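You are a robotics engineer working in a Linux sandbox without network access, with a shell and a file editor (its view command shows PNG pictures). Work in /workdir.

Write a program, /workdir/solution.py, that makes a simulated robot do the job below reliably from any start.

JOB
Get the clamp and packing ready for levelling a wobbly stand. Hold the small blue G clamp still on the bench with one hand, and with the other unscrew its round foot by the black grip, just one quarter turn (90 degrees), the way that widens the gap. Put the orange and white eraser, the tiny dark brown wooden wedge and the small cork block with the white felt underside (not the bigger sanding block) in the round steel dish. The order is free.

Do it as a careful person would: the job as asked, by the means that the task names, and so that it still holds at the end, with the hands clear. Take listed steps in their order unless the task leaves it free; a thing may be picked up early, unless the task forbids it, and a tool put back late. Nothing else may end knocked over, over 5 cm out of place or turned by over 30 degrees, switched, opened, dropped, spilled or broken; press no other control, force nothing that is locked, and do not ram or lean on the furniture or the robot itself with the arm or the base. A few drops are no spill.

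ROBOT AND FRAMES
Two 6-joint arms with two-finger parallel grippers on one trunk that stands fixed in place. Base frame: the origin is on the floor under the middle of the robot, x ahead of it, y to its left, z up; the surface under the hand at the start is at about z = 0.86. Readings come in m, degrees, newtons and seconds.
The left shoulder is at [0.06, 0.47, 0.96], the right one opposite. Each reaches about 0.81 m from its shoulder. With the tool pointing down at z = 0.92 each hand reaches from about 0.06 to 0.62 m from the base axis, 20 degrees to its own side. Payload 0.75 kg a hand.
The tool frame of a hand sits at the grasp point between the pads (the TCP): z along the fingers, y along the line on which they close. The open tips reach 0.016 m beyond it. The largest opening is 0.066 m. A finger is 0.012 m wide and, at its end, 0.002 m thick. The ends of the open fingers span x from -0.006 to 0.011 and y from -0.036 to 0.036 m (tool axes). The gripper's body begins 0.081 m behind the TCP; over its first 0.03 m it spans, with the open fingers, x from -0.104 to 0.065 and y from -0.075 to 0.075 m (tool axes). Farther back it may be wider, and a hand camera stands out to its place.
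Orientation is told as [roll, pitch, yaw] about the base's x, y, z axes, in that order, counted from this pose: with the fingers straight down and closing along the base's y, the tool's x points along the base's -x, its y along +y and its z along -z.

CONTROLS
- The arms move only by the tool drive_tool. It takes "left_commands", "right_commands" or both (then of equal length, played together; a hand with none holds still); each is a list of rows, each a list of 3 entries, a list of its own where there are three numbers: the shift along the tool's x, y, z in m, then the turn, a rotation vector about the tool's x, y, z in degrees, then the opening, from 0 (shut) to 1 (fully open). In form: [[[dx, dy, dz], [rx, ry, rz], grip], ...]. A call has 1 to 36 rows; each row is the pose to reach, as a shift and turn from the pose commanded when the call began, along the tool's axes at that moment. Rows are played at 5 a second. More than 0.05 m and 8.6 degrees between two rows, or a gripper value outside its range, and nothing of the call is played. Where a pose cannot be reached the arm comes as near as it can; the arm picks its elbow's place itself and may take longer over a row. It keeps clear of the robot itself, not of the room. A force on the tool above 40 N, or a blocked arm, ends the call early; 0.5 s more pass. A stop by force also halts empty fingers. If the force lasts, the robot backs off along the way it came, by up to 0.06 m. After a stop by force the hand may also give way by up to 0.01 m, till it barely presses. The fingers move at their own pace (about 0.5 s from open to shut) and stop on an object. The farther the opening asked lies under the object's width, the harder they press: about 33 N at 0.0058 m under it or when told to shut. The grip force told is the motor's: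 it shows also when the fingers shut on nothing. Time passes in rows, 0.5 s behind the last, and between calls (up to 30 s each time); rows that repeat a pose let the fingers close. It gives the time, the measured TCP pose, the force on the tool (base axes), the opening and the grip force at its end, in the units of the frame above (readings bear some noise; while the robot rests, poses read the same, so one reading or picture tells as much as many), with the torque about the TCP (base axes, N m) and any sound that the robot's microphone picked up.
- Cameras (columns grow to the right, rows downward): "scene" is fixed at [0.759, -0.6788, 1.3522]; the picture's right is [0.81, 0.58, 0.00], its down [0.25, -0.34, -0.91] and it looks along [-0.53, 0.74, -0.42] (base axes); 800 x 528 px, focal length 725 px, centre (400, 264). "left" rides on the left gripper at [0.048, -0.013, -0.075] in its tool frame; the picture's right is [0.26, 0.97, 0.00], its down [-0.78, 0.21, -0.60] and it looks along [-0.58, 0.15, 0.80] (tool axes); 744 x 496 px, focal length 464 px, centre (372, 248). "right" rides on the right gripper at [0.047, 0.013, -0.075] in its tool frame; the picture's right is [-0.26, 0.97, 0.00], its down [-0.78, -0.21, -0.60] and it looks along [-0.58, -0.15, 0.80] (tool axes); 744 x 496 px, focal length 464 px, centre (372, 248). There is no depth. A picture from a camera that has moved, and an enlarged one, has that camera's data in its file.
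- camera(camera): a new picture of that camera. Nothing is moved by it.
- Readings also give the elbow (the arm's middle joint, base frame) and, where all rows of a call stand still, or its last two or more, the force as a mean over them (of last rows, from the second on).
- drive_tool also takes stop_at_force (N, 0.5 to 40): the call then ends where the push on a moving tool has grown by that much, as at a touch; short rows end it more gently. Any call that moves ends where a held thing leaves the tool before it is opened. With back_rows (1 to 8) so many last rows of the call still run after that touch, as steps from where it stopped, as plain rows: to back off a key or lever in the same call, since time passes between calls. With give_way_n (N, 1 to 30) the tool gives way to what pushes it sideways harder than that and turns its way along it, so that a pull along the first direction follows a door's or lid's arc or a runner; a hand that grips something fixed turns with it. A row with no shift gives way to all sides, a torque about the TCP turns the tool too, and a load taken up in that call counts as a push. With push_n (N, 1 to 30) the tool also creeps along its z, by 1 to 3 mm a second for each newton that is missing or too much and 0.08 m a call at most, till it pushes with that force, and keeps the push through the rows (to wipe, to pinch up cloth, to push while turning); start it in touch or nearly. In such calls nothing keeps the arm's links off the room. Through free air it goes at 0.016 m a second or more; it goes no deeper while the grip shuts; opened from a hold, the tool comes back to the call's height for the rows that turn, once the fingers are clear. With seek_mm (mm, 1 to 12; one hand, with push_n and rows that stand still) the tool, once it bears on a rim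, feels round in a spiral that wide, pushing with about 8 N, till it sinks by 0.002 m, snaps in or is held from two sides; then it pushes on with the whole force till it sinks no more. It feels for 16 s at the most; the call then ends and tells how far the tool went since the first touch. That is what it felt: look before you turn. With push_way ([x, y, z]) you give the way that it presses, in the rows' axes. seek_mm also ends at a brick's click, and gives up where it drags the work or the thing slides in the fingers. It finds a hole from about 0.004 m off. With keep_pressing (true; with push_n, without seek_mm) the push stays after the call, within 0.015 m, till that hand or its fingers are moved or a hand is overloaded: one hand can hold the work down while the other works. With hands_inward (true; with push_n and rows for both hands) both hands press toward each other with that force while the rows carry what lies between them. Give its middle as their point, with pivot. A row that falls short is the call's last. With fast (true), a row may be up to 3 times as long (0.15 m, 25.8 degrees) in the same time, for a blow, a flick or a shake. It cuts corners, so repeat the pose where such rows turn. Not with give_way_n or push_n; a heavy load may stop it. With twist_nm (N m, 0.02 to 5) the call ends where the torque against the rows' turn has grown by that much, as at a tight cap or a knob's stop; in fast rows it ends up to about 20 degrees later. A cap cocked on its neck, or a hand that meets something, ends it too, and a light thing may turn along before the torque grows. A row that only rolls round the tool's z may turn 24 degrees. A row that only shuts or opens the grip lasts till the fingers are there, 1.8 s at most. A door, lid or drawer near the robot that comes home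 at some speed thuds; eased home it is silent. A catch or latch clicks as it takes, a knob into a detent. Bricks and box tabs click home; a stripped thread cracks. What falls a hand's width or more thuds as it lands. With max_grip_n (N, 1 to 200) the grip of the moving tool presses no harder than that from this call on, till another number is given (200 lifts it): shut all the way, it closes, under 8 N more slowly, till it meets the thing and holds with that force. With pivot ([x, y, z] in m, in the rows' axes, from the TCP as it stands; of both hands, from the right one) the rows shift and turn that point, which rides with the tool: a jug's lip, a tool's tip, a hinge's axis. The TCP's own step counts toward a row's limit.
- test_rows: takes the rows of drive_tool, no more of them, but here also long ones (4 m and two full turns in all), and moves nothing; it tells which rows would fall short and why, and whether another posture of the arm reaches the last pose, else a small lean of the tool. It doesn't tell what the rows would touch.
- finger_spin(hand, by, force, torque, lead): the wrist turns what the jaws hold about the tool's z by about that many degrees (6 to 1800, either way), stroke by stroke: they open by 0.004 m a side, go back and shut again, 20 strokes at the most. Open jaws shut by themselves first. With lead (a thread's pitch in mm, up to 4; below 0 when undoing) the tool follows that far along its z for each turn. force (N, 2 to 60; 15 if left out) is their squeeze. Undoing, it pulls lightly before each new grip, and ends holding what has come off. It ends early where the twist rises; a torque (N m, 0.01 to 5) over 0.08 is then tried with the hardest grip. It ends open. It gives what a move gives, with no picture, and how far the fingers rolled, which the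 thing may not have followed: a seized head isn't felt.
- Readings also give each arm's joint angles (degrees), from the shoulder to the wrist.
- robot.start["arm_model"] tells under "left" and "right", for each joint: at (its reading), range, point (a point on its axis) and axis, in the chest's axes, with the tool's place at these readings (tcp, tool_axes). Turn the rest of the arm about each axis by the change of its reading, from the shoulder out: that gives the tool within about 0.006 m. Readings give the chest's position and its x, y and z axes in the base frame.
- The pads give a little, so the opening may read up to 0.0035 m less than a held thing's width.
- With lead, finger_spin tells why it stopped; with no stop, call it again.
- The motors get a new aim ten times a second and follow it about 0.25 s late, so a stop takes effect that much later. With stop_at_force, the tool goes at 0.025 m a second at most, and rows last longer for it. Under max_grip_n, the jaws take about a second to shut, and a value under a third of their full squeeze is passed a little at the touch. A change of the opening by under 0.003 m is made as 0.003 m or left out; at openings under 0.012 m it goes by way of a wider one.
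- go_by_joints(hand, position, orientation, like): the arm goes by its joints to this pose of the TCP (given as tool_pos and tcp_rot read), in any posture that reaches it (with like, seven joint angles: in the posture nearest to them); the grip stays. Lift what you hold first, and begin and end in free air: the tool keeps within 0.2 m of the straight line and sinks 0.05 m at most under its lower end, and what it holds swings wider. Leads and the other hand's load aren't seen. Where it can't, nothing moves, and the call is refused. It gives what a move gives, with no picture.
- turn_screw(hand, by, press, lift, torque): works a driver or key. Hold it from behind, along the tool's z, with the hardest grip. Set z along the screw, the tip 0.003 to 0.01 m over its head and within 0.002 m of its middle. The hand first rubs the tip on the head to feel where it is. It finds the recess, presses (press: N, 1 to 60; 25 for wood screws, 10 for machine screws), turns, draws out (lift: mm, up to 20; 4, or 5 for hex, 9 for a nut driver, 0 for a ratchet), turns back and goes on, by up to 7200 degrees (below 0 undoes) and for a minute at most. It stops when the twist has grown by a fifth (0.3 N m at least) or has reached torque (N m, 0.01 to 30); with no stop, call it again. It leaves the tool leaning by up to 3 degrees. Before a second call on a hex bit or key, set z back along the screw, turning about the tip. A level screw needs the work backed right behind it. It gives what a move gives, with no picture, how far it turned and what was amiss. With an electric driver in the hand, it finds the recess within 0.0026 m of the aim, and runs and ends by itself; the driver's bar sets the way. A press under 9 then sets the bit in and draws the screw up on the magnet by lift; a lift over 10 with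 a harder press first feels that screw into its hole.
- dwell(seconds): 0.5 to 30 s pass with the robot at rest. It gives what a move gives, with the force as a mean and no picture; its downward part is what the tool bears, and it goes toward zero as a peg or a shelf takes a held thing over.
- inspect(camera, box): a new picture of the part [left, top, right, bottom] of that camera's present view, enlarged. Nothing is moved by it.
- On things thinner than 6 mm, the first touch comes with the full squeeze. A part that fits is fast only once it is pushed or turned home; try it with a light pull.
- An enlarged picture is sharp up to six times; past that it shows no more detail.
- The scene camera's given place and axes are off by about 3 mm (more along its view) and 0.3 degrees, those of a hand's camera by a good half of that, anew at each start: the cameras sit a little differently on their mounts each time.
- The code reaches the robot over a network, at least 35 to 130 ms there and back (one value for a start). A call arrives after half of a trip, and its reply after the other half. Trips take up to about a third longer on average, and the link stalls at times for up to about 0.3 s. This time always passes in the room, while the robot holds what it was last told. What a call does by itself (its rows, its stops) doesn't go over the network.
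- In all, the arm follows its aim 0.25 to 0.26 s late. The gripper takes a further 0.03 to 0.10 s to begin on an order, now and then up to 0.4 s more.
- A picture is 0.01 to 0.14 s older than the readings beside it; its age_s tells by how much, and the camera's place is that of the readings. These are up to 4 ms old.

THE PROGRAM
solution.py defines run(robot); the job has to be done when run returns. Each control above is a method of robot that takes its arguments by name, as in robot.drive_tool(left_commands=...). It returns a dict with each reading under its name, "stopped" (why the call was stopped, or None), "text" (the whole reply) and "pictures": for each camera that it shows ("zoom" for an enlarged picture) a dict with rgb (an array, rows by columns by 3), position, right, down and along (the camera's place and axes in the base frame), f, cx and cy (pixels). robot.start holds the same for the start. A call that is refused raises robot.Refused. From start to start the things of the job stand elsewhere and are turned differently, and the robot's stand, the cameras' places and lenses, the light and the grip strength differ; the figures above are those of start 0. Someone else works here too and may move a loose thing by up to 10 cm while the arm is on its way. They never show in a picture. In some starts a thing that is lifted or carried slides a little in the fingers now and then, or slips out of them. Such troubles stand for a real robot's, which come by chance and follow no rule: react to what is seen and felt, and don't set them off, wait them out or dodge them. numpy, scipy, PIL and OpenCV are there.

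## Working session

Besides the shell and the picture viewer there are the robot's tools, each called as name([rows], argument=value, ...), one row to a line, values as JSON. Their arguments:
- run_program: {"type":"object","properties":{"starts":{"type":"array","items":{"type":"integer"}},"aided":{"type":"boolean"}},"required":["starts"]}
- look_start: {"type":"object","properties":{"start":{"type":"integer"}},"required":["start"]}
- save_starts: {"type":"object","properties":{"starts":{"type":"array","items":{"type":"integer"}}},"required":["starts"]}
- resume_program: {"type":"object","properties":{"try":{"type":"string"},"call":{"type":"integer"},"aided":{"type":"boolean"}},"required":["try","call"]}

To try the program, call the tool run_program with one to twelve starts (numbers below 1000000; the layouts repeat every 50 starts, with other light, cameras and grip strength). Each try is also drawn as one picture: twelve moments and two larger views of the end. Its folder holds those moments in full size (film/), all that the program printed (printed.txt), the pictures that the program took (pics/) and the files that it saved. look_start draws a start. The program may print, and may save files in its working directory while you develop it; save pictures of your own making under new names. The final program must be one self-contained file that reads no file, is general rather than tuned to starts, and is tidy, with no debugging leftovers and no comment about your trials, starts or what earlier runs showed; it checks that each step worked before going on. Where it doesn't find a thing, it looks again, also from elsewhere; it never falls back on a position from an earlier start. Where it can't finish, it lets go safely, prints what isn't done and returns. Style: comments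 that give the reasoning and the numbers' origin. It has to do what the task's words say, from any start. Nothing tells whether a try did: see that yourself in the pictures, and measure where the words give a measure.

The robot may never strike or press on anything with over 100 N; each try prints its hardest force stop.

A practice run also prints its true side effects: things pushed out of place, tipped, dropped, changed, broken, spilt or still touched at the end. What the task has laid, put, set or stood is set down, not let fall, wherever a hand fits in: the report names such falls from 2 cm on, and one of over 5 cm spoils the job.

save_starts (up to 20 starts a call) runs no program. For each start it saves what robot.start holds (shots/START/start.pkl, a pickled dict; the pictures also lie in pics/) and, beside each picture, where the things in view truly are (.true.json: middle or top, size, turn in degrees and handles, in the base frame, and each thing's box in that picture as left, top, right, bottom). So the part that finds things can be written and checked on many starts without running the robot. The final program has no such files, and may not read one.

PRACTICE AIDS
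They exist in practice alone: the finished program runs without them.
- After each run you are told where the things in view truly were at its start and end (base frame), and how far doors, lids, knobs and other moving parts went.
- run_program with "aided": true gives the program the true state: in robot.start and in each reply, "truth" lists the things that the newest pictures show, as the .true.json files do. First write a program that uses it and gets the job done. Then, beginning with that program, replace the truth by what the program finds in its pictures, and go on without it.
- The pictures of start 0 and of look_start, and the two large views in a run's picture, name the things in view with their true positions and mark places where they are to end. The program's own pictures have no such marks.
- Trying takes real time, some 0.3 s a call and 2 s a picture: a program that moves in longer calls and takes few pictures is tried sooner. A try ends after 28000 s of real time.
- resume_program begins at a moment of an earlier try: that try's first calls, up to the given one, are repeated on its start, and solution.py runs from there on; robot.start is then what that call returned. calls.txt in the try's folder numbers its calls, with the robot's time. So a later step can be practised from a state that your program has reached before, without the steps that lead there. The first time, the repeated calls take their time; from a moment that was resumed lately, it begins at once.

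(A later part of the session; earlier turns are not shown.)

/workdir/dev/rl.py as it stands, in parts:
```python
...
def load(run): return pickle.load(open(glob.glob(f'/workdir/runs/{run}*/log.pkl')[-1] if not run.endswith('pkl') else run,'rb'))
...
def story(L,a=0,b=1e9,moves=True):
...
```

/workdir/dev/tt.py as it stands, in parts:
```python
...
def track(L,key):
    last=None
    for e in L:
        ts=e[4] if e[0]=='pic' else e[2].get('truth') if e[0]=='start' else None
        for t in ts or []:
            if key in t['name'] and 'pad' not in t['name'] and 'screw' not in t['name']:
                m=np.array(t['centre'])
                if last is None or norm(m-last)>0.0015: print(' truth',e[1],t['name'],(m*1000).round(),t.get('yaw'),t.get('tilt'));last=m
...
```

```bash
cd /workdir && cat src/50_plan.py src/35_search.py; cat dev/tt.py dev/hook.py
```

```text
# --------------------------------------------------------------------- planning
# Many poses of the hand are tried, and the cheapest is taken. A cost of 1 is about what it is
# worth to give up all the wanted room beside the fingers.
PADS = np.array([0.003, 0.0, 0.013])     # where the fingertips pinch, in the tool frame
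BACK = np.array([0.15, 0.0, -1.0])       # the way back from a grasp; it keeps the thing in view
STATIONS = (0.075, 0.03)                 # how far back on it the hand stops to look
HALF_PICTURE = (0.75, 0.5)               # a hand camera's half width and height over its focal length
CLUTTER_HEIGHT = 0.035                   # of the sponge, tins and blocks that lie about


class Thing:
    def __init__(self, shape, where=None):
        self.shape, self.name, self.pose = shape, shape.name, where
        self.packed = False              # seen in the dish
        self.due = False                 # expected there: let go in it, or nowhere else

    @property
    def middle(self):
        return apply(self.pose, self.shape.middle[None])[0]

    def distance(self, points):
        local = (points - self.pose[:3, 3]) @ self.pose[:3, :3]
        if self.shape is DISH:
            return np.maximum(norm(local[..., :2], axis=-1) - DISH_RIM, local[..., 2] - DISH_HEIGHT)
        return np.min([part.distance(local) for part in self.shape.parts], 0)


def finger_points(gap, length=0.071):
    """Points along the edges of both fingers, this far from the tips, for the opening(s)."""
    z = 16 - np.arange(0, 1000 * length + 1, 7.1)
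    x0, x1, y0, y1 = (np.interp(-z, -FINGER[:, 0], column) for column in FINGER.T[1:])
    one = np.concatenate([np.c_[x, y, z] for x in (x0, x1) for y in (y0, y1)]) / 1000
    one = one + np.multiply.outer(gap, [0, 0.5, 0])[..., None, :]
    return np.concatenate([one, one * [1, -1, 1]], -2)


BODY_POINTS = np.array([[x, y, part.high[2]] for part in HAND_BODY[:3]
                        for x in np.linspace(part.low[0], part.high[0], 4)
                        for y in np.linspace(part.low[1], part.high[1], 4)])


def combinations(*values):
    return np.array(list(itertools.product(*values)), float).T


def hand_axes(heading, roll, lean):
    """The fingers point down and `lean` on along the heading; `roll` tips them about it."""
    return turn("z", heading) @ turn("x", roll) @ turn("y", -lean) @ pose(axes=DOWN)


def lack(room, wanted):
    """Cost of having less room than wanted: 1 at none, and steeply more for an overlap."""
    return np.maximum(1 - room / wanted, 0) ** 2


def stretch_cost(arm, *tools):
    """Joints within 12 degrees of their limits leave little for corrections."""
    slack = np.min([arm.chain.slack(t @ inv(arm.error)) for t in tools], 0)
    return np.where(slack < 0, np.inf, lack(slack, 12))


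def body_cost(tools, obstacles):
    body = apply(tools, BODY_POINTS)
    cost = 0.5 * lack(body[..., 2].min(-1) - BENCH - CLUTTER_HEIGHT, 0.012)
    return cost + sum(2 * lack(thing.distance(body).min(-1), 0.012) for thing in obstacles)


def cheapest(costs, further):
    """Index and total of the best candidate. further(indices) adds costs that are slow to work
    out, so it is asked only while a candidate can still win."""
    order, best = np.argsort(costs), (None, np.inf)
    for first in range(0, len(order), 200):
        batch = order[first:first + 200]
        if not costs[batch[0]] < best[1]:
            break
        totals = costs[batch] + further(batch)
        if totals.min() < best[1]:
            best = batch[totals.argmin()], totals.min()
    return best


Grasp = collections.namedtuple("Grasp", "cost tool opening width")


def best_grasp(arm, axes, points, heights, openings, widths, costs, obstacles):
    """Choose among pinches with these axes over these points, the lower fingertip at these
    heights. The way in has to be within reach and free, too."""
    tips = apply(axes, finger_points(openings, 0))[..., 2].min(-1)
    tools = pose(np.c_[(points - axes[:, :3, :3] @ PADS)[:, :2], heights - tips], axes[:, :3, :3])
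    ways = [tools @ pose(back * BACK) for back in (0, 0.015, *STATIONS)]
    costs = costs + stretch_cost(arm, ways[0], ways[2])

    def crowding(batch):
        fingers = np.concatenate([apply(way[batch], finger_points(openings[batch]))
                                  for way in ways], 1)
        return (sum(lack(thing.distance(fingers).min(-1), 0.006) for thing in obstacles)
                + np.max([body_cost(way[batch], obstacles) for way in ways[::2]], 0))

    index, cost = cheapest(costs, crowding)
    if index is None:
        return Grasp(np.inf, None, 0, 0)
    return Grasp(cost, tools[index], openings[index], widths[index])


def needed_lean(arm, point):
    """The least outward lean with which the hand reaches down to a point."""
    leans = np.arange(0, 61, 5.0)
    tools = shifted(hand_axes(arm.heading(point), 0, leans), np.r_[point[:2], FLOOR + 0.02])
    enough = arm.chain.inverse(tools)[:, 2] > 22
    return leans[np.argmax(enough)] if enough.any() else leans[-1]


def plan_pick(arm, thing, wanted_lean, obstacles):
    """Pinch a thing across its width. With the lean that the dish will need, it arrives flat.
    Far out, the hand may have to come askew; the jaws then turn the thing as they shut."""
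    size = np.ptp(thing.shape.corners, axis=0)
    across = 1 if abs(thing.pose[2, 1]) < 0.7 else 2             # its height, if on its side
    heights = apply(thing.pose, thing.shape.corners)[:, 2]
    low, tall = max(heights.min(), BENCH), np.ptp(heights)
    flip, skew, roll, lean, along, depth, margin = combinations(
        (-90, 90), (0, -15, 15, -28, 28, -40, 40), (0, -7, 7, -14, 14), range(-10, 46, 5),
        (0, -0.14, 0.14, -0.28, 0.28), (0.021, 0.010), (0.008, 0.004))
    heading = np.degrees(np.arctan2(*thing.pose[1::-1, across])) + flip + skew
    weight = thing.shape.corners.mean(0) + thing.shape.heavy_end
    points = apply(thing.pose, weight + np.outer(along * size[0], [1, 0, 0]))
    slant = np.radians(np.abs(skew))
    openings = (size[across] + 0.011 * np.sin(slant)) / np.cos(slant) + 2 * margin
    costs = (np.abs(lean - wanted_lean) / 50 + np.abs(skew) / 20 + np.abs(roll) / 20
             + 1.5 * np.abs(along) + 0.6 * (depth < 0.02) + 0.4 * (margin < 0.008)
             + np.where(openings > OPEN, np.inf, 0))
    return best_grasp(arm, hand_axes(heading, roll, lean), points,
                      low + np.maximum(tall - depth, 0.0025), openings,
                      np.full(len(costs), size[across]), costs, obstacles)


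def pinched(thing, tool):
    """A thing's pose in the hand once the jaws have squared and centred it."""
    held = inv(tool) @ thing.pose
    across = held[:3, np.abs(held[1, :3]).argmax()]
    sine = np.cross(across, [0, np.sign(across[1]), 0])
    square = Rotation.from_rotvec(sine / np.sinc(np.arcsin(norm(sine)) / np.pi)).as_matrix()
    held = pose(PADS, square) @ pose(-PADS) @ held
    return shifted(held, apply(held, thing.shape.corners).mean(0) * [0, -1, 0])


def plan_hold(arm, clamp, obstacles):
    """Pinch the clamp's back or its fixed jaw, away from the hand that turns the grip."""
    places = np.array([(x, 0.028, 0) for x in (-0.026, -0.012, 0.002)]      # x, y, direction
                      + [(-0.046, y, 90) for y in (-0.02, -0.005)])
    place, flip, roll, lean, margin = combinations(range(len(places)), (0, 180), (0, -7, 7),
                                                   range(-10, 46, 5), (0.008, 0.005))
    x, y, direction = places[place.astype(int)].T
    heading = np.degrees(np.arctan2(*clamp.pose[1::-1, 0])) + direction + flip
    costs = np.abs(lean - 20) / 50 + np.abs(roll) / 20 + 0.4 * (margin < 0.008)
    widths = np.full(len(costs), 0.0156)
    return best_grasp(arm, hand_axes(heading, roll, lean), apply(clamp.pose, np.c_[x, y, 0 * x]),
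                      BENCH + 0.008, widths + 2 * margin, widths, costs, obstacles + [clamp])


def on_grip(clamp, roll, lean):
    """The hand on the grip, rolled about the screw, pointing at the frame. The tips reach only
    3 mm past the axis, which is 12 mm up: the lower one has to stay off the bench."""
    axes = hand_axes(180, 0, lean)
    tips = apply(axes, finger_points(0.0, 0))[..., 2].min(-1)
    shift = np.concatenate([-(axes[..., :3, :3] @ PADS)[..., :2], -tips[..., None] - 0.003], -1)
    return clamp.pose @ pose(GRIP_MIDDLE) @ turn("x", roll) @ shifted(axes, shift)


Stroke = collections.namedtuple("Stroke", "cost roll lean sweep")


def plan_stroke(arm, clamp, angle, by, obstacles):
    """Roll and lean at which to take the grip, now at `angle`, to turn it on `by` degrees: on
    its flats and with the hand upright if the reach allows."""
    roll, lean = combinations(angle % 45 + np.arange(-90, 46, 7.5), range(0, 51, 5))
    ends = [on_grip(clamp, roll + part, lean) for part in (0, by)]
    sweep = np.stack(ends + [end @ pose(STATIONS[0] * BACK) for end in ends], 1)
    tipped = np.maximum(np.abs(roll), np.abs(roll + by))
    costs = (np.abs(lean - 25) / 50 + np.abs((roll - angle + 22.5) % 45 - 22.5) / 22.5
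             + (tipped / 30) ** 4 + stretch_cost(arm, *sweep.swapaxes(0, 1))
             + body_cost(sweep, obstacles).max(1))
    best = costs.argmin()
    return Stroke(costs[best], roll[best], lean[best], sweep[best])


def laid_down(shape, where):
    """How a thing comes to lie on the dish's floor when it is let go at this pose."""
    rest = max(shape.rests, key=lambda r: r[2, :3] @ where[2, :3])       # the side it is nearest to
    heading = (where @ inv(rest))[:2, :2]
    lying = turn("z", np.degrees(np.arctan2(heading[1, 0] - heading[0, 1], heading.trace()))) @ rest
    offset = (apply(where, shape.corners) - apply(lying, shape.corners)).mean(0)
    return shifted(lying, np.r_[offset[:2], FLOOR])


Places = collections.namedtuple("Places", "shape costs tools lying footprints fingers")


def places_in_dish(arm, shape, held, opening, dish, obstacles):
    """Ways to set down a thing that sits at `held` in the hand: for each spot and heading in
    the dish, the cheapest. Only where nothing else reaches is it let go above the floor."""
    grid = [p for p in itertools.product(np.arange(-0.045, 0.046, 0.009), repeat=2)
            if norm(p) < 0.05]
    cell, swerve, roll, lean, drop = combinations(range(len(grid)), range(-40, 41, 20),
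                                                  range(-20, 21, 10), range(0, 61, 5),
                                                  (0, 0.012, 0.028))
    axes = hand_axes(arm.heading(dish.middle) + swerve, roll, lean)
    corners = apply(axes @ held, shape.corners)
    middles = corners.mean(1)
    lowest = np.minimum(corners[..., 2].min(1),
                        apply(axes, finger_points(opening, 0))[..., 2].min(1))
    spot = dish.middle[:2] + np.array(grid)[cell.astype(int)]
    tools = shifted(axes, np.c_[spot - middles[:, :2], FLOOR + drop - lowest])
    # How far its middle sinks when it is let go and falls flat.
    fall = drop + middles[:, 2] - lowest - np.ptp(shape.corners[:, 2]) / 2
    out = norm(apply(tools @ held, shape.corners)[..., :2] - dish.middle[:2], axis=-1).max(1)
    costs = (np.maximum(fall, 0) / 0.015) ** 2 + fall / 0.03 + lack(FLOOR_RADIUS - out, 0.005)
    keep = np.flatnonzero((costs < 12) & (fall < 0.042))
    costs[keep] += stretch_cost(arm, tools[keep])
    keep = keep[np.isfinite(costs[keep])]
    for batch in np.array_split(keep, len(keep) // 1000 + 1):
        fingers = apply(tools[batch], finger_points(opening))
        height = fingers[..., 2] - BENCH
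        wall = np.interp(height, (FLOOR - BENCH, DISH_HEIGHT), (FLOOR_RADIUS, MOUTH_RADIUS))
        room = np.maximum(wall - norm(fingers[..., :2] - dish.middle[:2], axis=-1),
                          height - DISH_HEIGHT)
        costs[batch] += 2 * lack(room.min(1), 0.008) + body_cost(tools[batch], obstacles + [dish])
    keep = keep[np.argsort(costs[keep])]
    keep = keep[np.sort(np.unique(np.c_[cell, swerve][keep], axis=0, return_index=True)[1])][:200]
    things = tools[keep] @ held
    lying = shifted(turn("z", np.degrees(np.arctan2(things[:, 1, 0], things[:, 0, 0]))),
                    np.c_[spot[keep], np.full(len(keep), FLOOR)])
    low, high = shape.corners.min(0), shape.corners.max(0)
    footprint = np.array([[x, y, 0.006] for x in np.linspace(low[0], high[0], 9)
                          for y in np.linspace(low[1], high[1], 5)])
    return Places(shape, costs[keep], tools[keep], lying, apply(lying, footprint),
                  apply(tools[keep], finger_points(opening, 0.036)))


def overlook(arm, tool, dish):
    """A pose like `tool`, so that the hand's error is much the same, but at travelling height
    and drawn back till the camera has most of the dish's rim in its picture."""
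    top = arm.raised(tool, TRAVEL_HEIGHT + 0.01)
    ahead = (top @ arm.mount)[:3, 2] * [1, 1, 0]
    backs = np.arange(0, 0.13, 0.01)
    tools = shifted(top, -np.outer(backs, ahead / norm(ahead)))
    rim = apply(inv(tools @ arm.mount) @ dish.pose, DISH.parts[0].corners)
    seen = (np.abs(rim[..., :2]) < rim[..., 2:] * HALF_PICTURE).all(-1).mean(-1)
    return tools[np.argmin(5 * np.maximum(0.85 - seen, 0) + 3 * backs + stretch_cost(arm, tools))]


def clash(places, thing):
    """Cost for each of the places of a thing that lies in the dish already."""
    return (2 * lack(thing.distance(places.footprints).min(-1), 0.008)
            + lack(thing.distance(places.fingers).min(-1), 0.005))


def plan_packing(turns, packed):
    """Index and cost of the first thing's place that leaves the best room for the later ones.
    The dish is small for all three with fingers between them."""
    total = 0.0
    for i, places in enumerate(turns):
        shape = [-1 if k == i else 1 for k in range(len(turns))]
        own = places.costs + sum(clash(places, thing) for thing in packed)
        total = total + np.float32(own).reshape(shape)
        for j, earlier in enumerate(turns[:i]):
            pairs = np.float32([clash(places, Thing(earlier.shape, at)) for at in earlier.lying])
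            total = total + pairs.reshape([len(t.costs) if k in (i, j) else 1
                                           for k, t in enumerate(turns)])
    return np.unravel_index(total.argmin(), total.shape), float(total.min())


def silhouette(view, parts, in_camera, to_small, size):
    """The parts drawn from back to front on a small picture: a mask for each material."""
    masks = {p.material: np.zeros((size, size), np.float32) for p in parts}
    for part in sorted(parts, key=lambda p: -apply(in_camera, p.corners)[:, 2].mean()):
        hull = np.clip(16 * to_small(view.hull(part, in_camera)), -1e5, 1e5).astype(np.int32)
        for material, mask in masks.items():
            cv2.fillConvexPoly(mask, hull, float(material == part.material), shift=4)
    return masks


def spots(view, shape, level, wanted, count=5):
    """Places on the bench where the picture has a patch of the shape's colour and rough size."""
    (x0, y0), (x1, y1) = WORK_AREA
    step, height = 0.005, level + shape.middle[2]
    grid = np.moveaxis(np.mgrid[x0:x1:step, y0:y1:step, height:height + 1], 0, -1)[:, :, 0]
    share = view.sample(view.share(shape.material) * (view.covered == 0), view.project(grid))
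    rays = grid - view.camera[:3, 3]
    share *= rays[..., 2] < -0.2 * norm(rays, axis=-1)      # flatter rays smear a thing out
    radius = shape.radius / step
    peaks = (ndimage.gaussian_filter(share, radius / 2)
             - 0.8 * ndimage.gaussian_filter(share, radius * 1.5))
    top = (peaks == ndimage.maximum_filter(peaks, int(2 * radius))) & (peaks > 0.08)
    return list(filter(wanted, grid[top][np.argsort(-peaks[top])]))[:count]


def matches(view, shape, spot, level, count=3):
    """The poses near a spot whose silhouettes match the colours best, on any side and turned
    any way. The picture is scaled down to 10 px for the shape's radius."""
    size, half = 110, 35
    scale = 10 * norm(spot - view.camera[:3, 3]) / (shape.radius * view.f)
    middle = view.project(spot)[0]
    pixels = middle + (np.dstack(np.meshgrid(*[np.arange(size)] * 2)) - size / 2) / scale
    visible = np.float32(view.sample(view.covered, pixels, 1) == 0)
    shares = {p.material: view.sample(view.share(p.material), pixels) * visible
              for p in shape.parts}

    def total(image, mask):
        return cv2.matchTemplate(image, mask, cv2.TM_CCORR)

    found = []
    for rest, yaw in itertools.product(shape.rests, range(0, 360, 360 if shape is DISH else 15)):
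        lying = turn("z", yaw) @ rest
        own = apply(lying, shape.middle[None])[0]
        lying = shifted(lying, np.r_[spot[:2] - own[:2], level])
        masks = silhouette(view, shape.parts, inv(view.camera) @ lying,
                           lambda at: (at - middle) * scale + half, 2 * half)
        whole = sum(masks.values())
        halo = cv2.dilate(whole, np.ones((7, 7))) - whole
        # The tenth added below the line keeps a pose from winning by being hidden.
        score = (sum(total(shares[m], masks[m]) for m in masks)
                 / (total(visible, whole) + 0.1 * whole.sum() + 1)
                 - total(shares[shape.material], halo) / (total(visible, halo) + 1))
        _, best, _, corner = cv2.minMaxLoc(score)
        there = view.on_level(middle + (np.array(corner) + half - size / 2) / scale, spot[2])[0]
        if best > 0.25 and on_bench(there):
            found.append((best - 0.05 * (rest is not shape.rests[0]), shifted(lying, there - spot)))
    found.sort(key=lambda f: -f[0])
    return [f[1] for f in found[:count] if f[0] > found[0][0] - 0.1]


Sighting = collections.namedtuple("Sighting", "pose error quality visible")


def small_pose(x):
    return pose(x[:3], Rotation.from_rotvec(x[3:]).as_matrix())


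def filling(view, parts, in_camera):
    """The share of the visible silhouette that has the colours it should."""
    at = np.concatenate([view.hull(p, in_camera) for p in parts])
    low, size = at.min(0), 48
    scale = size / np.ptp(at, axis=0).max()
    pixels = low + np.dstack(np.meshgrid(*[np.arange(size)] * 2)) / scale
    visible = view.sample(view.covered, pixels, 1) == 0
    masks = silhouette(view, parts, in_camera, lambda p: (p - low) * scale, size)
    right = sum((view.sample(view.share(m), pixels) * masks[m])[visible].sum() for m in masks)
    return right / (sum(masks.values())[visible].sum() + 1)


def sight(view, parts, guess, leeway=None, freedom=(0.03, 0.03, 0.5), reach=0.012):
    """Fit parts that lie near the guess: their place and heading on the level (`freedom`: m and
    radians), together with the error of the camera's pose (`leeway`, else the view's spread)."""
    leeway = view.spread if leeway is None else np.array(leeway)
    mount = inv(view.camera) @ view.pivot

    def lying(x):
        return shifted(turn("z", np.degrees(x[2])) @ pose(axes=guess[:3, :3]),
                       guess[:3, 3] + [x[0], x[1], 0])

    def placing(x):
        return mount @ inv(small_pose(x[3:])) @ inv(view.pivot) @ lying(x)

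    # Edges are looked for within `reach` at first, then ever nearer, at last within 1.3 mm.
    per_metre = view.f / norm(guess[:3, 3] - view.camera[:3, 3])
    reaches = np.clip(per_metre * np.geomspace(reach, 0.0013, int(500 * reach)), 3, 70)
    x, on_edge, visible = fit(view, parts, placing, np.r_[freedom, leeway], reaches)
    strain = np.sum((x[3:] / leeway) ** 2)       # a thing of another size needs a wrong camera
    filled = min(1.0, 0.4 + filling(view, parts, placing(x)))
    return Sighting(lying(x), small_pose(x[3:]), on_edge * filled / (1 + (strain / 25) ** 2),
                    visible)


def merit(sighting):
    return sighting.quality * min(1.0, 0.3 + sighting.visible)


def search(view, shape, level=BENCH, wanted=lambda spot: True):
    """Sightings of the shape anywhere in the picture, the best first."""
    found = []
    for spot in spots(view, shape, level, wanted):
        tried = [sight(view, shape.parts, guess) for guess in matches(view, shape, spot, level)]
        found += sorted(tried, key=merit)[-1:]
    return sorted(found, key=merit, reverse=True)


def grip_angle(view, clamp, expected):
    """The grip's turn about the screw, from the steps in brightness between its flats. An
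    octagon repeats every 45 degrees, so the answer is the one nearest to `expected`."""
    # Centre the model on the grip's own outline first: 0.2 mm sideways would be a degree.
    in_camera = inv(view.camera) @ clamp
    parts = [grip_part(expected)]
    x, _, _ = fit(view, parts, lambda x: in_camera @ pose(x), np.array([1, 2, 0.5]) / 1000,
                  (8, 5, 4))
    in_camera = in_camera @ pose(x)
    eye = inv(in_camera)[:3, 3] - GRIP_MIDDLE
    facing = np.degrees(np.arctan2(eye[2], eye[1]))
    # The edges lie on a cylinder round the screw. Unrolled, it shows them as straight steps.
    around, along = np.meshgrid(np.radians(facing + np.arange(-52, 52.1, 0.5)),
                                np.linspace(-0.017, 0.017, 60))
    points = GRIP_MIDDLE + np.stack([along, GRIP_RADIUS * np.cos(around),
                                     GRIP_RADIUS * np.sin(around)], -1)
    pixels = view.pixels(apply(in_camera, points))
    visible = view.sample(view.covered, pixels, 1).max(1) == 0
    if visible.sum() < 15:
        return None
    profile = view.sample(view.colours, pixels)[visible, :, 2].mean(0)
    steps = np.abs(ndimage.gaussian_filter1d(profile, 3, order=1, mode="nearest")) ** 2
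    phase = (steps * np.exp(8j * (around[0] - np.pi / 8))).sum() / (steps.sum() + 1e-12)
    if abs(phase) < 0.5:                 # the steps don't fall 45 degrees apart
        return None
    return expected + (np.degrees(np.angle(phase)) / 8 - expected + 22.5) % 45 - 22.5


from rl import *
# truth track of a thing
def track(L,key):
    last=None
    for e in L:
        ts=e[4] if e[0]=='pic' else e[2].get('truth') if e[0]=='start' else None
        for t in ts or []:
            if key in t['name'] and 'pad' not in t['name'] and 'screw' not in t['name']:
                m=np.array(t['centre'])
                if last is None or norm(m-last)>0.0015: print(' truth',e[1],t['name'],(m*1000).round(),t.get('yaw'),t.get('tilt'));last=m
if __name__=='__main__':
    L=load(sys.argv[1])
    for k in sys.argv[2:]: track(L,k)

# ---- development hooks
import pickle,time,traceback,os
LOG=[];TRUTH={}
class Spy:
    def __init__(s,robot): s.r=robot;s.start=robot.start;s.Refused=robot.Refused;s.n=0;s.t=0
    def __getattr__(s,name):
        def call(**k):
            s.n+=1
            try: r=getattr(s.r,name)(**k)
            except s.Refused as e: LOG.append(('refused',s.n,name,str(e)));raise
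            s.t=r.get('time',s.t)
            for t in r.get('truth') or []: TRUTH[t['name']]=t
            if name=='camera':
                p=dict(r['pictures'][k['camera']]);p['rgb']=cv2.imencode('.jpg',p['rgb'][...,::-1],[1,97,cv2.IMWRITE_JPEG_SAMPLING_FACTOR,cv2.IMWRITE_JPEG_SAMPLING_FACTOR_444])[1]
                LOG.append(('pic',s.n,k['camera'],p,r.get('truth'),[f.name for f in traceback.extract_stack()[-6:-1]]))
            else: LOG.append(('call',s.n,name,k,{a:b for a,b in r.items() if a not in('pictures','truth','text')}|dict(text=' | '.join(l for l in r['text'].splitlines() if not l.startswith(('left','right','chest','time','truth'))))))
            return r
        return call
def _wrap(owner,name,what):
    f=getattr(owner,name) if owner else globals()[name]
    def g(*a,**k):
        r=f(*a,**k);LOG.append((name,SPY.n,what(r,*a,**k)));return r
    setattr(owner,name,g) if owner else globals().__setitem__(name,g)
_sight=sight
def _sg(r,view,parts,guess,*a,**k):
    return dict(mat=parts[0].material,guess=guess,s=tuple(r),camera=view.camera,pivot=view.pivot,by=traceback.extract_stack()[-3].name)
_wrap(None,'sight',_sg)
_wrap(Arm,'follow',lambda r,a,tools,free=True:dict(arm=a.name,target=np.asarray(tools)[-1],tool=a.tool,reading=a.reading,error=a.error,learned=a.learned.copy(),way=a.way,n=len(tools),by=[f.name for f in traceback.extract_stack()[-5:-2]]))
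_wrap(None,'plan_pick',lambda r,a,t,l,o:dict(thing=t.name,pose=t.pose,g=tuple(r),real=bool(o)))
_wrap(None,'plan_hold',lambda r,a,t,o:dict(thing=t.name,pose=t.pose,g=tuple(r),real=True))
_wrap(None,'grip_angle',lambda r,v,c,e:dict(angle=r,expected=e,truth=TRUTH.get('small G clamp screw',{}).get('now'),clamp=c,camera=v.camera))
Job.note=lambda s,*a,**k:LOG.append(('note',SPY.n,a,k))
_print=print
def print(*a):
    LOG.append(('print',SPY.n,' '.join(map(str,a))));_print(SPY.n,*a)
_run=run
def run(robot):
    global SPY
    SPY=Spy(robot);st=dict(robot.start);LOG.clear();TRUTH.clear();LOG.append(('start',0,st));t0=time.time()
    for t in st.get('truth') or []: TRUTH[t['name']]=t
    try: _run(SPY)
    except Exception: print('CRASH',traceback.format_exc()[-900:])
    finally: pickle.dump(LOG,open('log.pkl','wb'));_print('calls',SPY.n,'sim %.0f real %.0f'%(SPY.t,time.time()-t0))
```

```bash
cd /workdir/dev && cat rl.py && python -c "
from tt import *
L=load('013_start12');story(L,36,60);track(L,'wedge')
"
```

```text
from data import *
def load(run): return pickle.load(open(glob.glob(f'/workdir/runs/{run}*/log.pkl')[-1] if not run.endswith('pkl') else run,'rb'))
def pic(e):
    p=dict(e[3]);p['rgb']=cv2.imdecode(p['rgb'],1)[...,::-1];return p
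MAT={s.material:s for s in SH.values()}
def pics(L,a=0,b=1e9,only=None,scale=0.6,cols=4,out='/workdir/v/a.jpg'):
    ims=[];labs=[]
    for e in L:
        if e[0]=='pic' and a<=e[1]<=b and (only is None or only(e)):
            p=pic(e);im=bgr(p);v=View.__new__(View);v.f=p['f'];v.centre=np.array([p['cx'],p['cy']])-.5;best={}
            for s in L:
                if s[0]=='sight' and s[1]==e[1]:
                    S=Sighting(*s[2]['s']);k=(s[2]['mat'],s[2]['by']=='in_hand')
                    if k not in best or merit(S)>merit(best[k][0]): best[k]=(S,s[2])
            lab=f'{e[1]} {e[2][0]} '
            for k,(S,d) in best.items():
                if merit(S)>0.25:
                    draw(im,v,MAT[k[0]].parts,inv(d['camera'])@d['pivot']@inv(S.error)@inv(d['pivot'])@S.pose,(0,255,0) if merit(S)>0.6 else (0,0,255));lab+='%s%.2f '%(k[0][:2],merit(S))
            ims.append(im);labs.append(lab)
    mont(ims,out,cols,scale,labs)
def story(L,a=0,b=1e9,moves=True):
    for e in L:
        if not a<=e[1]<=b: continue
        if e[0]=='follow' and moves:
            d=e[2];print(e[1],d['arm'][0],'/'.join(d['by'][-2:]),d['n'],'to',(d['target'][:3,3]*1000).round(0),'err',((d['tool']-d['target'])[:3,3]*1000).round(1),'%.1f'%apart(d['tool'],d['target'])[1])
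        if e[0]=='call':
            r=e[4];h='left' if 'left_commands' in e[3] or e[3].get('hand')=='left' else 'right';rows=e[3].get(h+'_commands')
            if r['stopped']: print(e[1],'STOP',r['text'][:700])
            if rows and len(rows)==3 and norm(rows[-1][0])<1e-6: print(e[1],h[0],'grip %.1f -> %.1f'%(rows[0][2]*66,r[h+'_finger_gap']*1000),'F',r[h+'_grasp_force'],r[h+'_wrist_force'])
        if e[0]=='note': print(e[1],*e[2],{k:(round(float(v),2) if np.ndim(v)==0 and v is not None else v if v is None else (v[:3,3]*1000).round().tolist()) for k,v in e[3].items()})
        if e[0] in('print','refused'): print(e[1],*e[2:])
        if e[0]=='grip_angle': print(e[1],'angle',e[2]['angle'],'truth',e[2]['truth'])
if __name__=='__main__':
    L=load(sys.argv[1]);a,b=map(int,sys.argv[2:4]) if len(sys.argv)>2 else (0,1e9)
    story(L,a,b);pics(L,a,b)
36 l hover/swing 8 to [ 477.  119. 1031.] err [-1.9  2.5 -6.4] 1.2
37 in dish cork block {'merit': 0.0, 'due': 0.0, 'at': None}
37 in dish wedge {'merit': 0.4, 'due': 0.0, 'at': [575.0, 16.0, 874.0]}
37 in dish eraser {'merit': 0.78, 'due': 1.0, 'at': [555.0, 47.0, 874.0]}
38 l hover/swing 10 to [ 370.  310. 1011.] err [ 0.4 -1.2 -4.3] 0.4
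39 place wedge {'cost': 1.18, 'lying': [576.0, 101.0, 874.0], 'dish': [549.0, 83.0, 860.0]}
40 l pack/swing 10 to [519. 142. 970.] err [1.2 1.2 0.4] 0.3
41 in dish cork block {'merit': 0.0, 'due': 0.0, 'at': None}
41 in dish wedge {'merit': 0.38, 'due': 0.0, 'at': [555.0, 6.0, 874.0]}
41 in dish eraser {'merit': 0.86, 'due': 1.0, 'at': [555.0, 47.0, 874.0]}
42 scene dish {'merit': 0.86, 'visible': 1.0, 'at': [552.0, 78.0, 860.0]}
43 l approach/swing 18 to [440. 337. 950.] err [ 0.2  1.  -1. ] 0.5
45 l grip 36.0 -> 35.9 F 0.1 [12.3, -2.9, -2.0]
46 l approach/straight 5 to [425. 327. 908.] err [-1.  -0.7  0.6] 0.4
48 l approach/straight 4 to [415. 320. 880.] err [1.5 0.6 2.2] 0.6
49 l approach/settle 1 to [415. 320. 880.] err [1.5 0.2 2.3] 0.5
50 l approach/settle 1 to [415. 320. 880.] err [1.5 0.1 2.3] 0.6
51 l approach/settle 1 to [415. 320. 880.] err [ 1.3 -0.   2.3] 0.5
52 STOP stops so far: 3, the hardest at 40 N | stopped in row 1 (left hand): the force on the tool passed its limit at 40 N (the readings are from after the stop); the commanded pose is now the measured one
52 l grip 0.0 -> 18.9 F 23.1 [0.3, -0.1, 2.7]
52 the left arm was stopped in row 1 (left hand): the force on the tool passed its limit at 40 N (the readings are from after the stop); the commanded pose is now the measured one
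53 l grip 27.9 -> 28.4 F 0.0 [6.4, -1.9, 4.5]
55 l withdraw/straight 7 to [440. 338. 953.] err [1.6 1.9 1.9] 0.5
56 l hover/swing 22 to [ 477.  118. 1031.] err [-0.1  0.6 -1.2] 0.4
57 in dish cork block {'merit': 0.0, 'due': 0.0, 'at': None}
57 in dish wedge {'merit': 0.39, 'due': 0.0, 'at': [571.0, 24.0, 884.0]}
57 in dish eraser {'merit': 0.82, 'due': 1.0, 'at': [555.0, 47.0, 874.0]}
58 l hover/swing 10 to [ 373.  324. 1011.] err [-1.3 -2.5 -1.5] 0.3
59 place wedge {'cost': 1.1, 'lying': [577.0, 101.0, 874.0], 'dish': [550.0, 83.0, 860.0]}
60 l pack/swing 10 to [515. 145. 970.] err [-0.8  0.4 -0.5] 0.4
 truth 0 mahogany wedge [414. 321. 870.] 33.0 0
 truth 74 mahogany wedge [414. 320. 931.] 31.0 0
 truth 76 mahogany wedge [576. 106. 934.] 120.0 10
 truth 105 mahogany wedge [413. 322. 870.] 32.0 0
 truth 122 mahogany wedge [414. 320. 928.] 32.0 0
 truth 124 mahogany wedge [576. 106. 933.] -59.0 10
 truth 134 mahogany wedge [587. 101. 884.] -59.0 0
```

```bash
cd /workdir && cat src/10_kin.py src/20_shapes.py src/30_vision.py
```

```text
# ------------------------------------------------------------------ kinematics
DOWN = np.diag([-1.0, 1.0, -1.0])        # tool axes at roll = pitch = yaw = 0
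UP = np.array([0.0, 0.0, 1.0])
# Tool axes in the last link's frame, whose x runs along the fingers.
TOOL_IN_LINK = np.array([[0.0, 0, 1], [0, 1, 0], [-1, 0, 0]])


def pose(position=(0, 0, 0), axes=np.eye(3)):
    """4 x 4 pose(s) from position(s) and axes given as columns."""
    shape = np.broadcast_shapes(np.shape(position)[:-1], np.shape(axes)[:-2])
    out = np.zeros(shape + (4, 4))
    out[..., :3, :3], out[..., :3, 3], out[..., 3, 3] = axes, position, 1.0
    return out


def turn(axis, degrees):
    """Pose(s) that only turn, about the named axis."""
    vector = np.multiply.outer(np.asarray(degrees, float), np.eye(3)["xyz".index(axis)])
    return pose(axes=Rotation.from_rotvec(vector, degrees=True).as_matrix())


def apply(where, points):
    return points @ np.swapaxes(where[..., :3, :3], -1, -2) + where[..., None, :3, 3]


def shifted(where, shift):
    return pose(where[..., :3, 3] + shift, where[..., :3, :3])


def rotvec(axes):
    return Rotation.from_matrix(axes).as_rotvec(degrees=True)


def apart(a, b):
    """Distance (m) and angle (degrees) between two poses."""
    return norm(a[:3, 3] - b[:3, 3]), norm(rotvec(a[:3, :3] @ b[:3, :3].T))


def line(a, b, step=0.02, degrees=5.0):
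    """Poses on the straight way from a (left out) to b."""
    distance, angle = apart(a, b)
    n = int(max(1, np.ceil(distance / step), np.ceil(angle / degrees)))
    s = np.arange(1, n + 1)[:, None] / n
    swing = Rotation.from_rotvec(s * rotvec(b[:3, :3] @ a[:3, :3].T), degrees=True)
    return pose(a[:3, 3] + s * (b[:3, 3] - a[:3, 3]), swing.as_matrix() @ a[:3, :3])


class Chain:
    """One arm's closed-form kinematics, elbow up. Joints, in degrees: azimuth, rise of the
    upper arm, bend of the elbow, roll of the forearm, bend of the wrist, roll of the hand."""

    # Inside the ranges of arm_model, and clear of the stretched elbow and the straight
    # wrist, where a small step of the tool needs a large one of the joints.
    LOW = np.array([-100, 12, 14, -110, 14, -165])
    HIGH = np.array([100, 125, 150, 110, 120, 165])

    def __init__(self, model, chest):
        shoulder, elbow, wrist = np.array(model["point"])[[1, 3, 5]]
        self.shoulder = shoulder + chest
        self.upper, self.fore = norm(elbow - shoulder), norm(wrist - elbow)
        self.hand = norm(model["tcp"] - wrist)

    def forward(self, joints):
        q = np.radians(joints)
        upper = Rotation.from_euler("ZY", np.stack([q[..., 0], -q[..., 1]], -1))
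        fore = Rotation.from_euler("ZY", np.stack([q[..., 0], q[..., 2] - q[..., 1]], -1))
        axes = (fore * Rotation.from_euler("XYX", q[..., 3:])).as_matrix() @ TOOL_IN_LINK
        wrist = self.shoulder + upper.apply([self.upper, 0, 0]) + fore.apply([self.fore, 0, 0])
        return pose(wrist + self.hand * axes[..., 2], axes)

    def inverse(self, tool):
        """Joints for the pose(s); out of reach, the elbow comes out straight."""
        wrist = tool[..., :3, 3] - self.hand * tool[..., :3, 2] - self.shoulder
        span, a, b = norm(wrist, axis=-1), self.upper, self.fore
        azimuth = np.arctan2(wrist[..., 1], wrist[..., 0])
        bend = np.arccos(np.clip((span ** 2 - a * a - b * b) / (2 * a * b), -1, 1))
        rise = np.arcsin(wrist[..., 2] / span) + np.arctan2(b * np.sin(bend), a + b * np.cos(bend))
        fore = Rotation.from_euler("ZY", np.stack([azimuth, bend - rise], -1)).as_matrix()
        m = np.swapaxes(fore, -1, -2) @ tool[..., :3, :3] @ TOOL_IN_LINK.T
        return np.degrees(np.stack([azimuth, rise, bend,
                                    np.arctan2(m[..., 1, 0], -m[..., 2, 0]),
                                    np.arccos(np.clip(m[..., 0, 0], -1, 1)),
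                                    np.arctan2(m[..., 0, 1], m[..., 0, 2])], -1))

    def slack(self, tool):
        """Degrees that the tightest joint has left at the pose(s); below 0: out of reach."""
        q = self.inverse(tool)
        return np.minimum(q - self.LOW, self.HIGH - q).min(-1)


# ---------------------------------------------------------------------- shapes
# Sizes were measured on the things and are written in mm. A thing is a set of convex parts;
# its frame has the origin under its middle, x along its length and z up.
BENCH = 0.86                             # height of the bench top
WORK_AREA = np.array([[0.18, -0.52], [0.82, 0.55]])     # the part of it that the arms reach


def on_bench(points, margin=0.0):
    flat = np.asarray(points)[..., :2]
    return ((flat > WORK_AREA[0] - margin) & (flat < WORK_AREA[1] + margin)).all(-1)


class Part:
    """A convex piece: its corners, drawn in by the radius of its rounded edges."""

    def __init__(self, material, corners, rounding=0.0):
        self.material = material
        self.corners, self.rounding = np.asarray(corners, float) / 1000, rounding / 1000
        self.low = self.corners.min(0) - self.rounding
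        self.high = self.corners.max(0) + self.rounding

    def distance(self, points):
        """From the points to the box round the part; below 0 inside it."""
        out = np.maximum(self.low - points, points - self.high)
        return norm(np.maximum(out, 0), axis=-1) + np.minimum(out.max(-1), 0)


def box(material, x, y, z, rounding=0.0):
    sides = [(low + rounding, high - rounding) for low, high in (x, y, z)]
    return Part(material, list(itertools.product(*sides)), rounding)


def ring(radius, z, n=40):
    a = np.arange(n) * 2 * np.pi / n
    return np.stack([radius * np.cos(a), radius * np.sin(a), np.full(n, z)], 1)


class Shape:
    """The first part is the one that is searched for by its colour. `rests` are the turns that
    put the shape on its other sides, as it may lie after a fall."""

    def __init__(self, name, parts, rests=(), heavy_end=0.0):
        self.heavy_end = np.array([heavy_end / 1000, 0, 0])      # from the middle to its weight
        self.name, self.parts, self.material = name, parts, parts[0].material
        self.corners = np.concatenate([
            p.corners + p.rounding * np.sign(p.corners - p.corners.mean(0)) for p in parts])
        main = np.concatenate([p.corners for p in parts if p.material == self.material])
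        self.middle, self.radius = main.mean(0), np.ptp(main, axis=0)[:2].mean() / 2
        self.rests = [np.eye(4)]
        for rest in rests:
            turned = apply(rest, self.corners)
            low, high = turned.min(0), turned.max(0)
            self.rests.append(shifted(rest, -np.r_[(low + high)[:2] / 2, low[2]]))


# The screw's axis runs along the clamp's x; the grip is an octagonal prism on it.
GRIP_MIDDLE = np.array([0.117, -0.025, 0.012])
GRIP_RADIUS, GRIP_WIDTH = 0.0107, 0.020  # to the edges; across the flats


def grip_part(degrees=0.0):
    a = np.radians(degrees + 22.5 + 45 * np.arange(8))
    corners = [[x, GRIP_RADIUS * np.cos(b), GRIP_RADIUS * np.sin(b)]
               for x in (-0.023, 0.0225) for b in a]
    return Part("black", 1000 * (GRIP_MIDDLE + corners))


CLAMP = Shape("clamp", [box("blue", (-54, 54), (20.4, 36), (0, 24), 2.5),       # back
                        box("blue", (30, 54), (-36, 20.4), (0, 24), 2.5),       # nut
                        box("blue", (-54, -38.4), (-36, 20.4), (0, 24), 2.5),   # fixed jaw
                        grip_part()])
ERASER = Shape("eraser", [box("orange", (-29.5, 8.6), (-11.3, 11.3), (0, 12), 0.5),     # sleeve
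                          box("white", (8.6, 31), (-11, 11), (0, 12), 1.9),
                          box("white", (-31, -27), (-11, 11), (0, 12), 1.9)],
               [turn("x", 90)])
WEDGE = Shape("wedge", [Part("mahogany", [[x, y, z] for y in (-10, 10) for x, z in
                                          ((-22, 0), (21.5, 0), (21.5, 4.6), (-22, 20))])],
              [turn("x", 90), turn("x", -90), turn("y", 160.5), turn("y", -90)], -6)
BLOCK = Shape("cork block", [box("cork", (-30, 30), (-22.5, 22.5), (4, 32), 2.7),
                             box("white", (-30, 30), (-22.5, 22.5), (0, 4), 0.7)],
              [turn("x", 180), turn("x", 90), turn("y", 90)])
# The dish's outside mirrors the bench, so only its grey opening is looked for.
DISH_RIM, DISH_HEIGHT = 0.075, 0.042
FLOOR, FLOOR_RADIUS, MOUTH_RADIUS = BENCH + 0.014, 0.062, 0.070      # its inside
DISH = Shape("dish", [Part("steel", ring(1000 * DISH_RIM, 1000 * DISH_HEIGHT))])

# A finger in the tool frame: z, its extent in x, and in y outward from the pad.
FINGER = np.array([(16, -2, 8.5, 0, 2), (-35, -18, 17.5, 5, 31), (-55, -24, 21, 7, 33)])
CARRIAGE = np.array([(-44, -20, 30, 3, 40), (-64, -20, 30, 3, 40)])


def finger_parts(gap):
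    """The two claw-shaped fingers and their carriages in the tool frame, at this opening (m)."""
    return [Part("black", [[x, side * (500 * gap + y), z] for z, x0, x1, y0, y1 in sections
                           for x in (x0, x1) for y in (y0, y1)])
            for sections in (FINGER, CARRIAGE) for side in (-1, 1)]


# Behind the fingers: the rail, the camera's bracket across it, the camera, the wrist.
HAND_BODY = [box("black", (-30, 25), (-75, 75), (-111, -72)),
             box("black", (-104, 65), (-30, 30), (-135, -81)),
             box("black", (36, 60), (-25, 25), (-81, -68)),
             box("black", (-40, 40), (-40, 40), (-220, -111))]
HAND = Shape("hand", HAND_BODY)


# ---------------------------------------------------------------------- vision
# A colour is told by three numbers from the logarithms of R, G and B, each counted from the
# bench's own colour in the same camera, which takes out exposure and colour cast.
COLOUR_AXES = np.array([[1, 0, -1],              # warmth
                        [-1, 2, -1],             # yellow against red
                        [1 / 3, 1 / 3, 1 / 3]], np.float32)      # brightness
WOOD = np.array([0.42, 0.03])            # the bench's usual warmth and yellowness
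#COLOURS
GREYS = ("white", "steel", "black")      # these overlap, so they are not told from each other
MIRRORED = ("orange", "mahogany", "cork")        # the dish also shows the colours of its contents


def likelihood(colours, material):
    total = 0.0
    for weight, *numbers in COLOURS[material]:
        (w, y, b), spread, (y_on_w, b_on_w) = numbers[:3], numbers[3:6], numbers[6:]
        warm = colours[..., 0] - w
        misfit = ((warm / spread[0]) ** 2
                  + ((colours[..., 1] - y - y_on_w * warm) / spread[1]) ** 2
                  + ((colours[..., 2] - b - b_on_w * warm) / spread[2]) ** 2)
        # Student's tails: a strange light lowers the likelihood without ruling the material out.
        total = total + weight / float(np.prod(spread)) * (1 + misfit / 7) ** -5
    return total


def camera_pose(picture):
    axes = np.array([picture["right"], picture["down"], picture["along"]]).T
    return pose(picture["position"], Rotation.from_matrix(axes).as_matrix())


class View:
    """A picture, its camera's pose in the base frame, and the pixels that are covered."""

    def __init__(self, picture, woods, covers, tool=None, mount=None):
        """woods: the bench's colour in this camera's pictures so far. covers: (parts, pose) that
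        block the view. A hand's camera sits at `mount` on `tool`."""
        self.f, self.centre = picture["f"], np.array([picture["cx"], picture["cy"]]) - 0.5
        self.camera = camera_pose(picture) if tool is None else tool @ mount
        # How far the camera may be from there (m, radians), as a shift and turn of the pivot:
        # the scene camera's stated error, or that of a hand's readings.
        self.pivot = self.camera if tool is None else tool
        self.spread = np.repeat((0.003, 0.005) if tool is None else (0.0035, 0.04), 3)
        smooth = cv2.GaussianBlur(picture["rgb"].astype(np.float32), (0, 0), 0.8)
        self.colours = np.log(smooth + 8) @ COLOUR_AXES.T      # + 8 keeps dark grain small
        self.covered = np.zeros(self.colours.shape[:2], np.uint8)
        for parts, where in covers:
            self.cover(parts, where)
        rows, columns = np.nonzero(self.covered[::4, ::4] == 0)
        bench = on_bench(self.on_level(4 * np.c_[columns, rows], BENCH), -0.04)
        sample = self.colours[4 * rows, 4 * columns][bench if bench.sum() > 200 else ...]
        wood = np.r_[WOOD, np.percentile(sample[:, 2], 70)]
        for width in (2.5, 1.5, 1.0):    # home in on the commonest wood colour
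            near = (np.abs(sample - wood) < width * np.array([0.07, 0.035, 0.35])).all(1)
            if near.sum() > 200:
                wood = np.median(sample[near], 0)
        woods.append(wood)               # the median outvotes views that show little bench
        self.colours -= np.median(woods, 0).astype(np.float32)
        self.shares, self.likelihoods = {}, None

    def share(self, material):
        """For each pixel the chance that it shows this material."""
        if material not in self.shares:
            if self.likelihoods is None:
                soft = cv2.GaussianBlur(self.colours, (0, 0), 1.0)
                self.likelihoods = {m: likelihood(soft, m) for m in COLOURS}
            own = [material, *MIRRORED] if material == "steel" else [material]
            rivals = [m for m in COLOURS if m not in own and not (m in GREYS and material in GREYS)]
            mine, theirs = (sum(self.likelihoods[m] for m in group) for group in (own, rivals))
            self.shares[material] = (mine / (mine + theirs + ANY_COLOUR)).astype(np.float32)
        return self.shares[material]

    def pixels(self, points):
        """Pixels of points given in the camera's frame."""
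        return points[..., :2] / np.maximum(points[..., 2:], 0.005) * self.f + self.centre

    def project(self, points):
        return self.pixels(apply(inv(self.camera), np.atleast_2d(points)))

    def on_level(self, pixels, z):
        """Where the pixels' rays meet the height z; NaN if they don't."""
        flat = (np.atleast_2d(pixels) - self.centre) / self.f
        rays = np.c_[flat, np.ones(len(flat))] @ self.camera[:3, :3].T
        length = (z - self.camera[2, 3]) / np.where(rays[:, 2] < -0.03, rays[:, 2], np.nan)
        return self.camera[:3, 3] + rays * length[:, None]

    def hull(self, part, in_camera):
        return cv2.convexHull(self.pixels(apply(in_camera, part.corners)).astype(np.float32))[:, 0]

    def cover(self, parts, where, margin=6):
        """Mark the pixels behind these parts, and a margin, as telling nothing."""
        in_camera = inv(self.camera) @ where
        for part in parts:
            if apply(in_camera, part.corners)[:, 2].min() > 0.005:
                hull = self.hull(part, in_camera).astype(np.int32)
                cv2.fillConvexPoly(self.covered, hull, 1)
                cv2.polylines(self.covered, [hull], True, 1, 2 * margin + 1)

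    def sample(self, image, pixels, outside=0.0):
        at = pixels.astype(np.float32)
        return cv2.remap(image, at[..., 0], at[..., 1], cv2.INTER_LINEAR, borderValue=outside)


def outline(view, parts, in_camera, count=140):
    """Points spread along the parts' common outline: their places on the model, outward
    normals in the picture, the parts' rounding and materials."""
    hulls = []
    for part in parts:
        at = view.pixels(apply(in_camera, part.corners)).astype(np.float32)
        order = cv2.convexHull(at, returnPoints=False)[:, 0]
        along = np.roll(at[order], -1, 0) - at[order]
        lengths = np.maximum(norm(along, axis=1), 1e-6)
        hulls.append((order, at[order], lengths, along[:, ::-1] * [1, -1] / lengths[:, None]))
    spacing = sum(h[2].sum() for h in hulls) / count
    radii = [p.rounding * view.f / max(apply(in_camera, p.corners)[:, 2].mean(), 0.005)
             for p in parts]
    found = []
    for i, (part, (order, _, lengths, normals)) in enumerate(zip(parts, hulls)):
        ends = np.cumsum(lengths)
        way = np.arange(spacing / 2, ends[-1], spacing)
        edge = np.searchsorted(ends, way)
        s = 1 - ((ends[edge] - way) / lengths[edge])[:, None]
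        points = part.corners[order[edge]] * (1 - s) + part.corners[np.roll(order, -1)[edge]] * s
        beside = view.pixels(apply(in_camera, points)) + normals[edge] * (radii[i] + 1.5)
        free = np.ones(len(way), bool)
        for j, (_, corners, _, outward) in enumerate(hulls):
            if j != i:
                free &= ((beside[:, None] - corners) * outward).sum(-1).max(1) > radii[j] + 0.5
        found.append((points[free], normals[edge][free], np.full(free.sum(), part.rounding),
                      np.full(free.sum(), part.material)))
    return [np.concatenate(column) for column in zip(*found)]


def edges(view, at, normals, materials, reach):
    """For each outline point: how far out along its normal (px) the material ends, how clearly
    (0 to 1), and whether the place can be seen at all."""
    step, n, band = max(0.5, reach / 10), 10, 5
    ticks = np.arange(-n - band, n + band + 1)
    rays = at[:, None] + normals[:, None] * (step * ticks)[:, None]
    lines = [rays + k * (normals[:, ::-1] * [1, -1])[:, None] for k in (-1.5, 0, 1.5)]
    colours = sum(view.sample(view.colours, l) for l in lines) / 3
    share = np.zeros(rays.shape[:2])
    for material in set(materials):
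        rows = materials == material
        share[rows] = sum(view.sample(view.share(material), l[rows]) for l in lines) / 3
    covered = view.sample(view.covered, rays, 1) > 0
    covered = ndimage.maximum_filter1d(covered, 5, axis=1)[:, band:-band]
    # The material has to end there, and the colour has to change sharply.
    ends = ndimage.correlate1d(share, np.r_[np.ones(band), 0, -np.ones(band)] / band, axis=1)
    ends = np.maximum(ends[:, band:-band], 0) * ~covered
    change = norm(np.gradient(colours, axis=1) * [1, 1.5, 1], axis=-1)[:, band:-band]
    score = ends * change * np.exp(-0.5 * (ticks[band:-band] / n) ** 2)
    best = np.clip(score.argmax(1), 1, 2 * n - 1)
    rows = np.arange(len(at))
    a, b, c = (score[rows, best + k] for k in (-1, 0, 1))
    between = np.clip((a - c) / (2 * np.minimum(a - 2 * b + c, -1e-9)), -0.5, 0.5)
    return (best - n + between) * step, ends[rows, best], ~covered[:, n]


def fit(view, parts, placing, spread, reaches):
    """Lay the parts' outline on the picture's edges. placing(x) gives the parts' pose in the
    camera's frame; x is held to zero as firmly as `spread` says. Returns x, the share of the
    visible outline that lies on an edge, and the share of the outline that is visible."""
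    x, firmness = np.zeros(len(spread)), np.diag(spread ** -2)
    nudges = np.diag(1e-4 * spread)
    for reach in reaches:
        points, normals, rounding, materials = outline(view, parts, placing(x))
        if len(points) < 10:
            return x, 0.0, 0.0

        def places(y):
            seen = apply(placing(y), points)
            return view.pixels(seen) + normals * (rounding * view.f / seen[:, 2])[:, None]

        at = places(x)
        offset, clarity, visible = edges(view, at, normals, materials, reach)
        slopes = np.stack([((places(x + d) - at) * normals).sum(1) / d.sum() for d in nudges], 1)
        left = offset
        for tolerance in (reach, reach / 3, reach / 5):
            # Errors along one edge go together, so a point counts as if it were 3 px uncertain.
            weights = clarity / (1 + (left / max(tolerance, 0.8)) ** 2) ** 2 / 9
            total = slopes.T @ (weights[:, None] * slopes) + firmness
            change = np.linalg.solve(total, slopes.T @ (weights * offset) - firmness @ x)
            left = offset - slopes @ change
        x = x + change
    on_edge = np.minimum(2 * clarity, 1) / (1 + (left / (0.6 * reach)) ** 4)
    return x, float(on_edge[visible].sum() / max(visible.sum(), 1)), visible.mean()
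```

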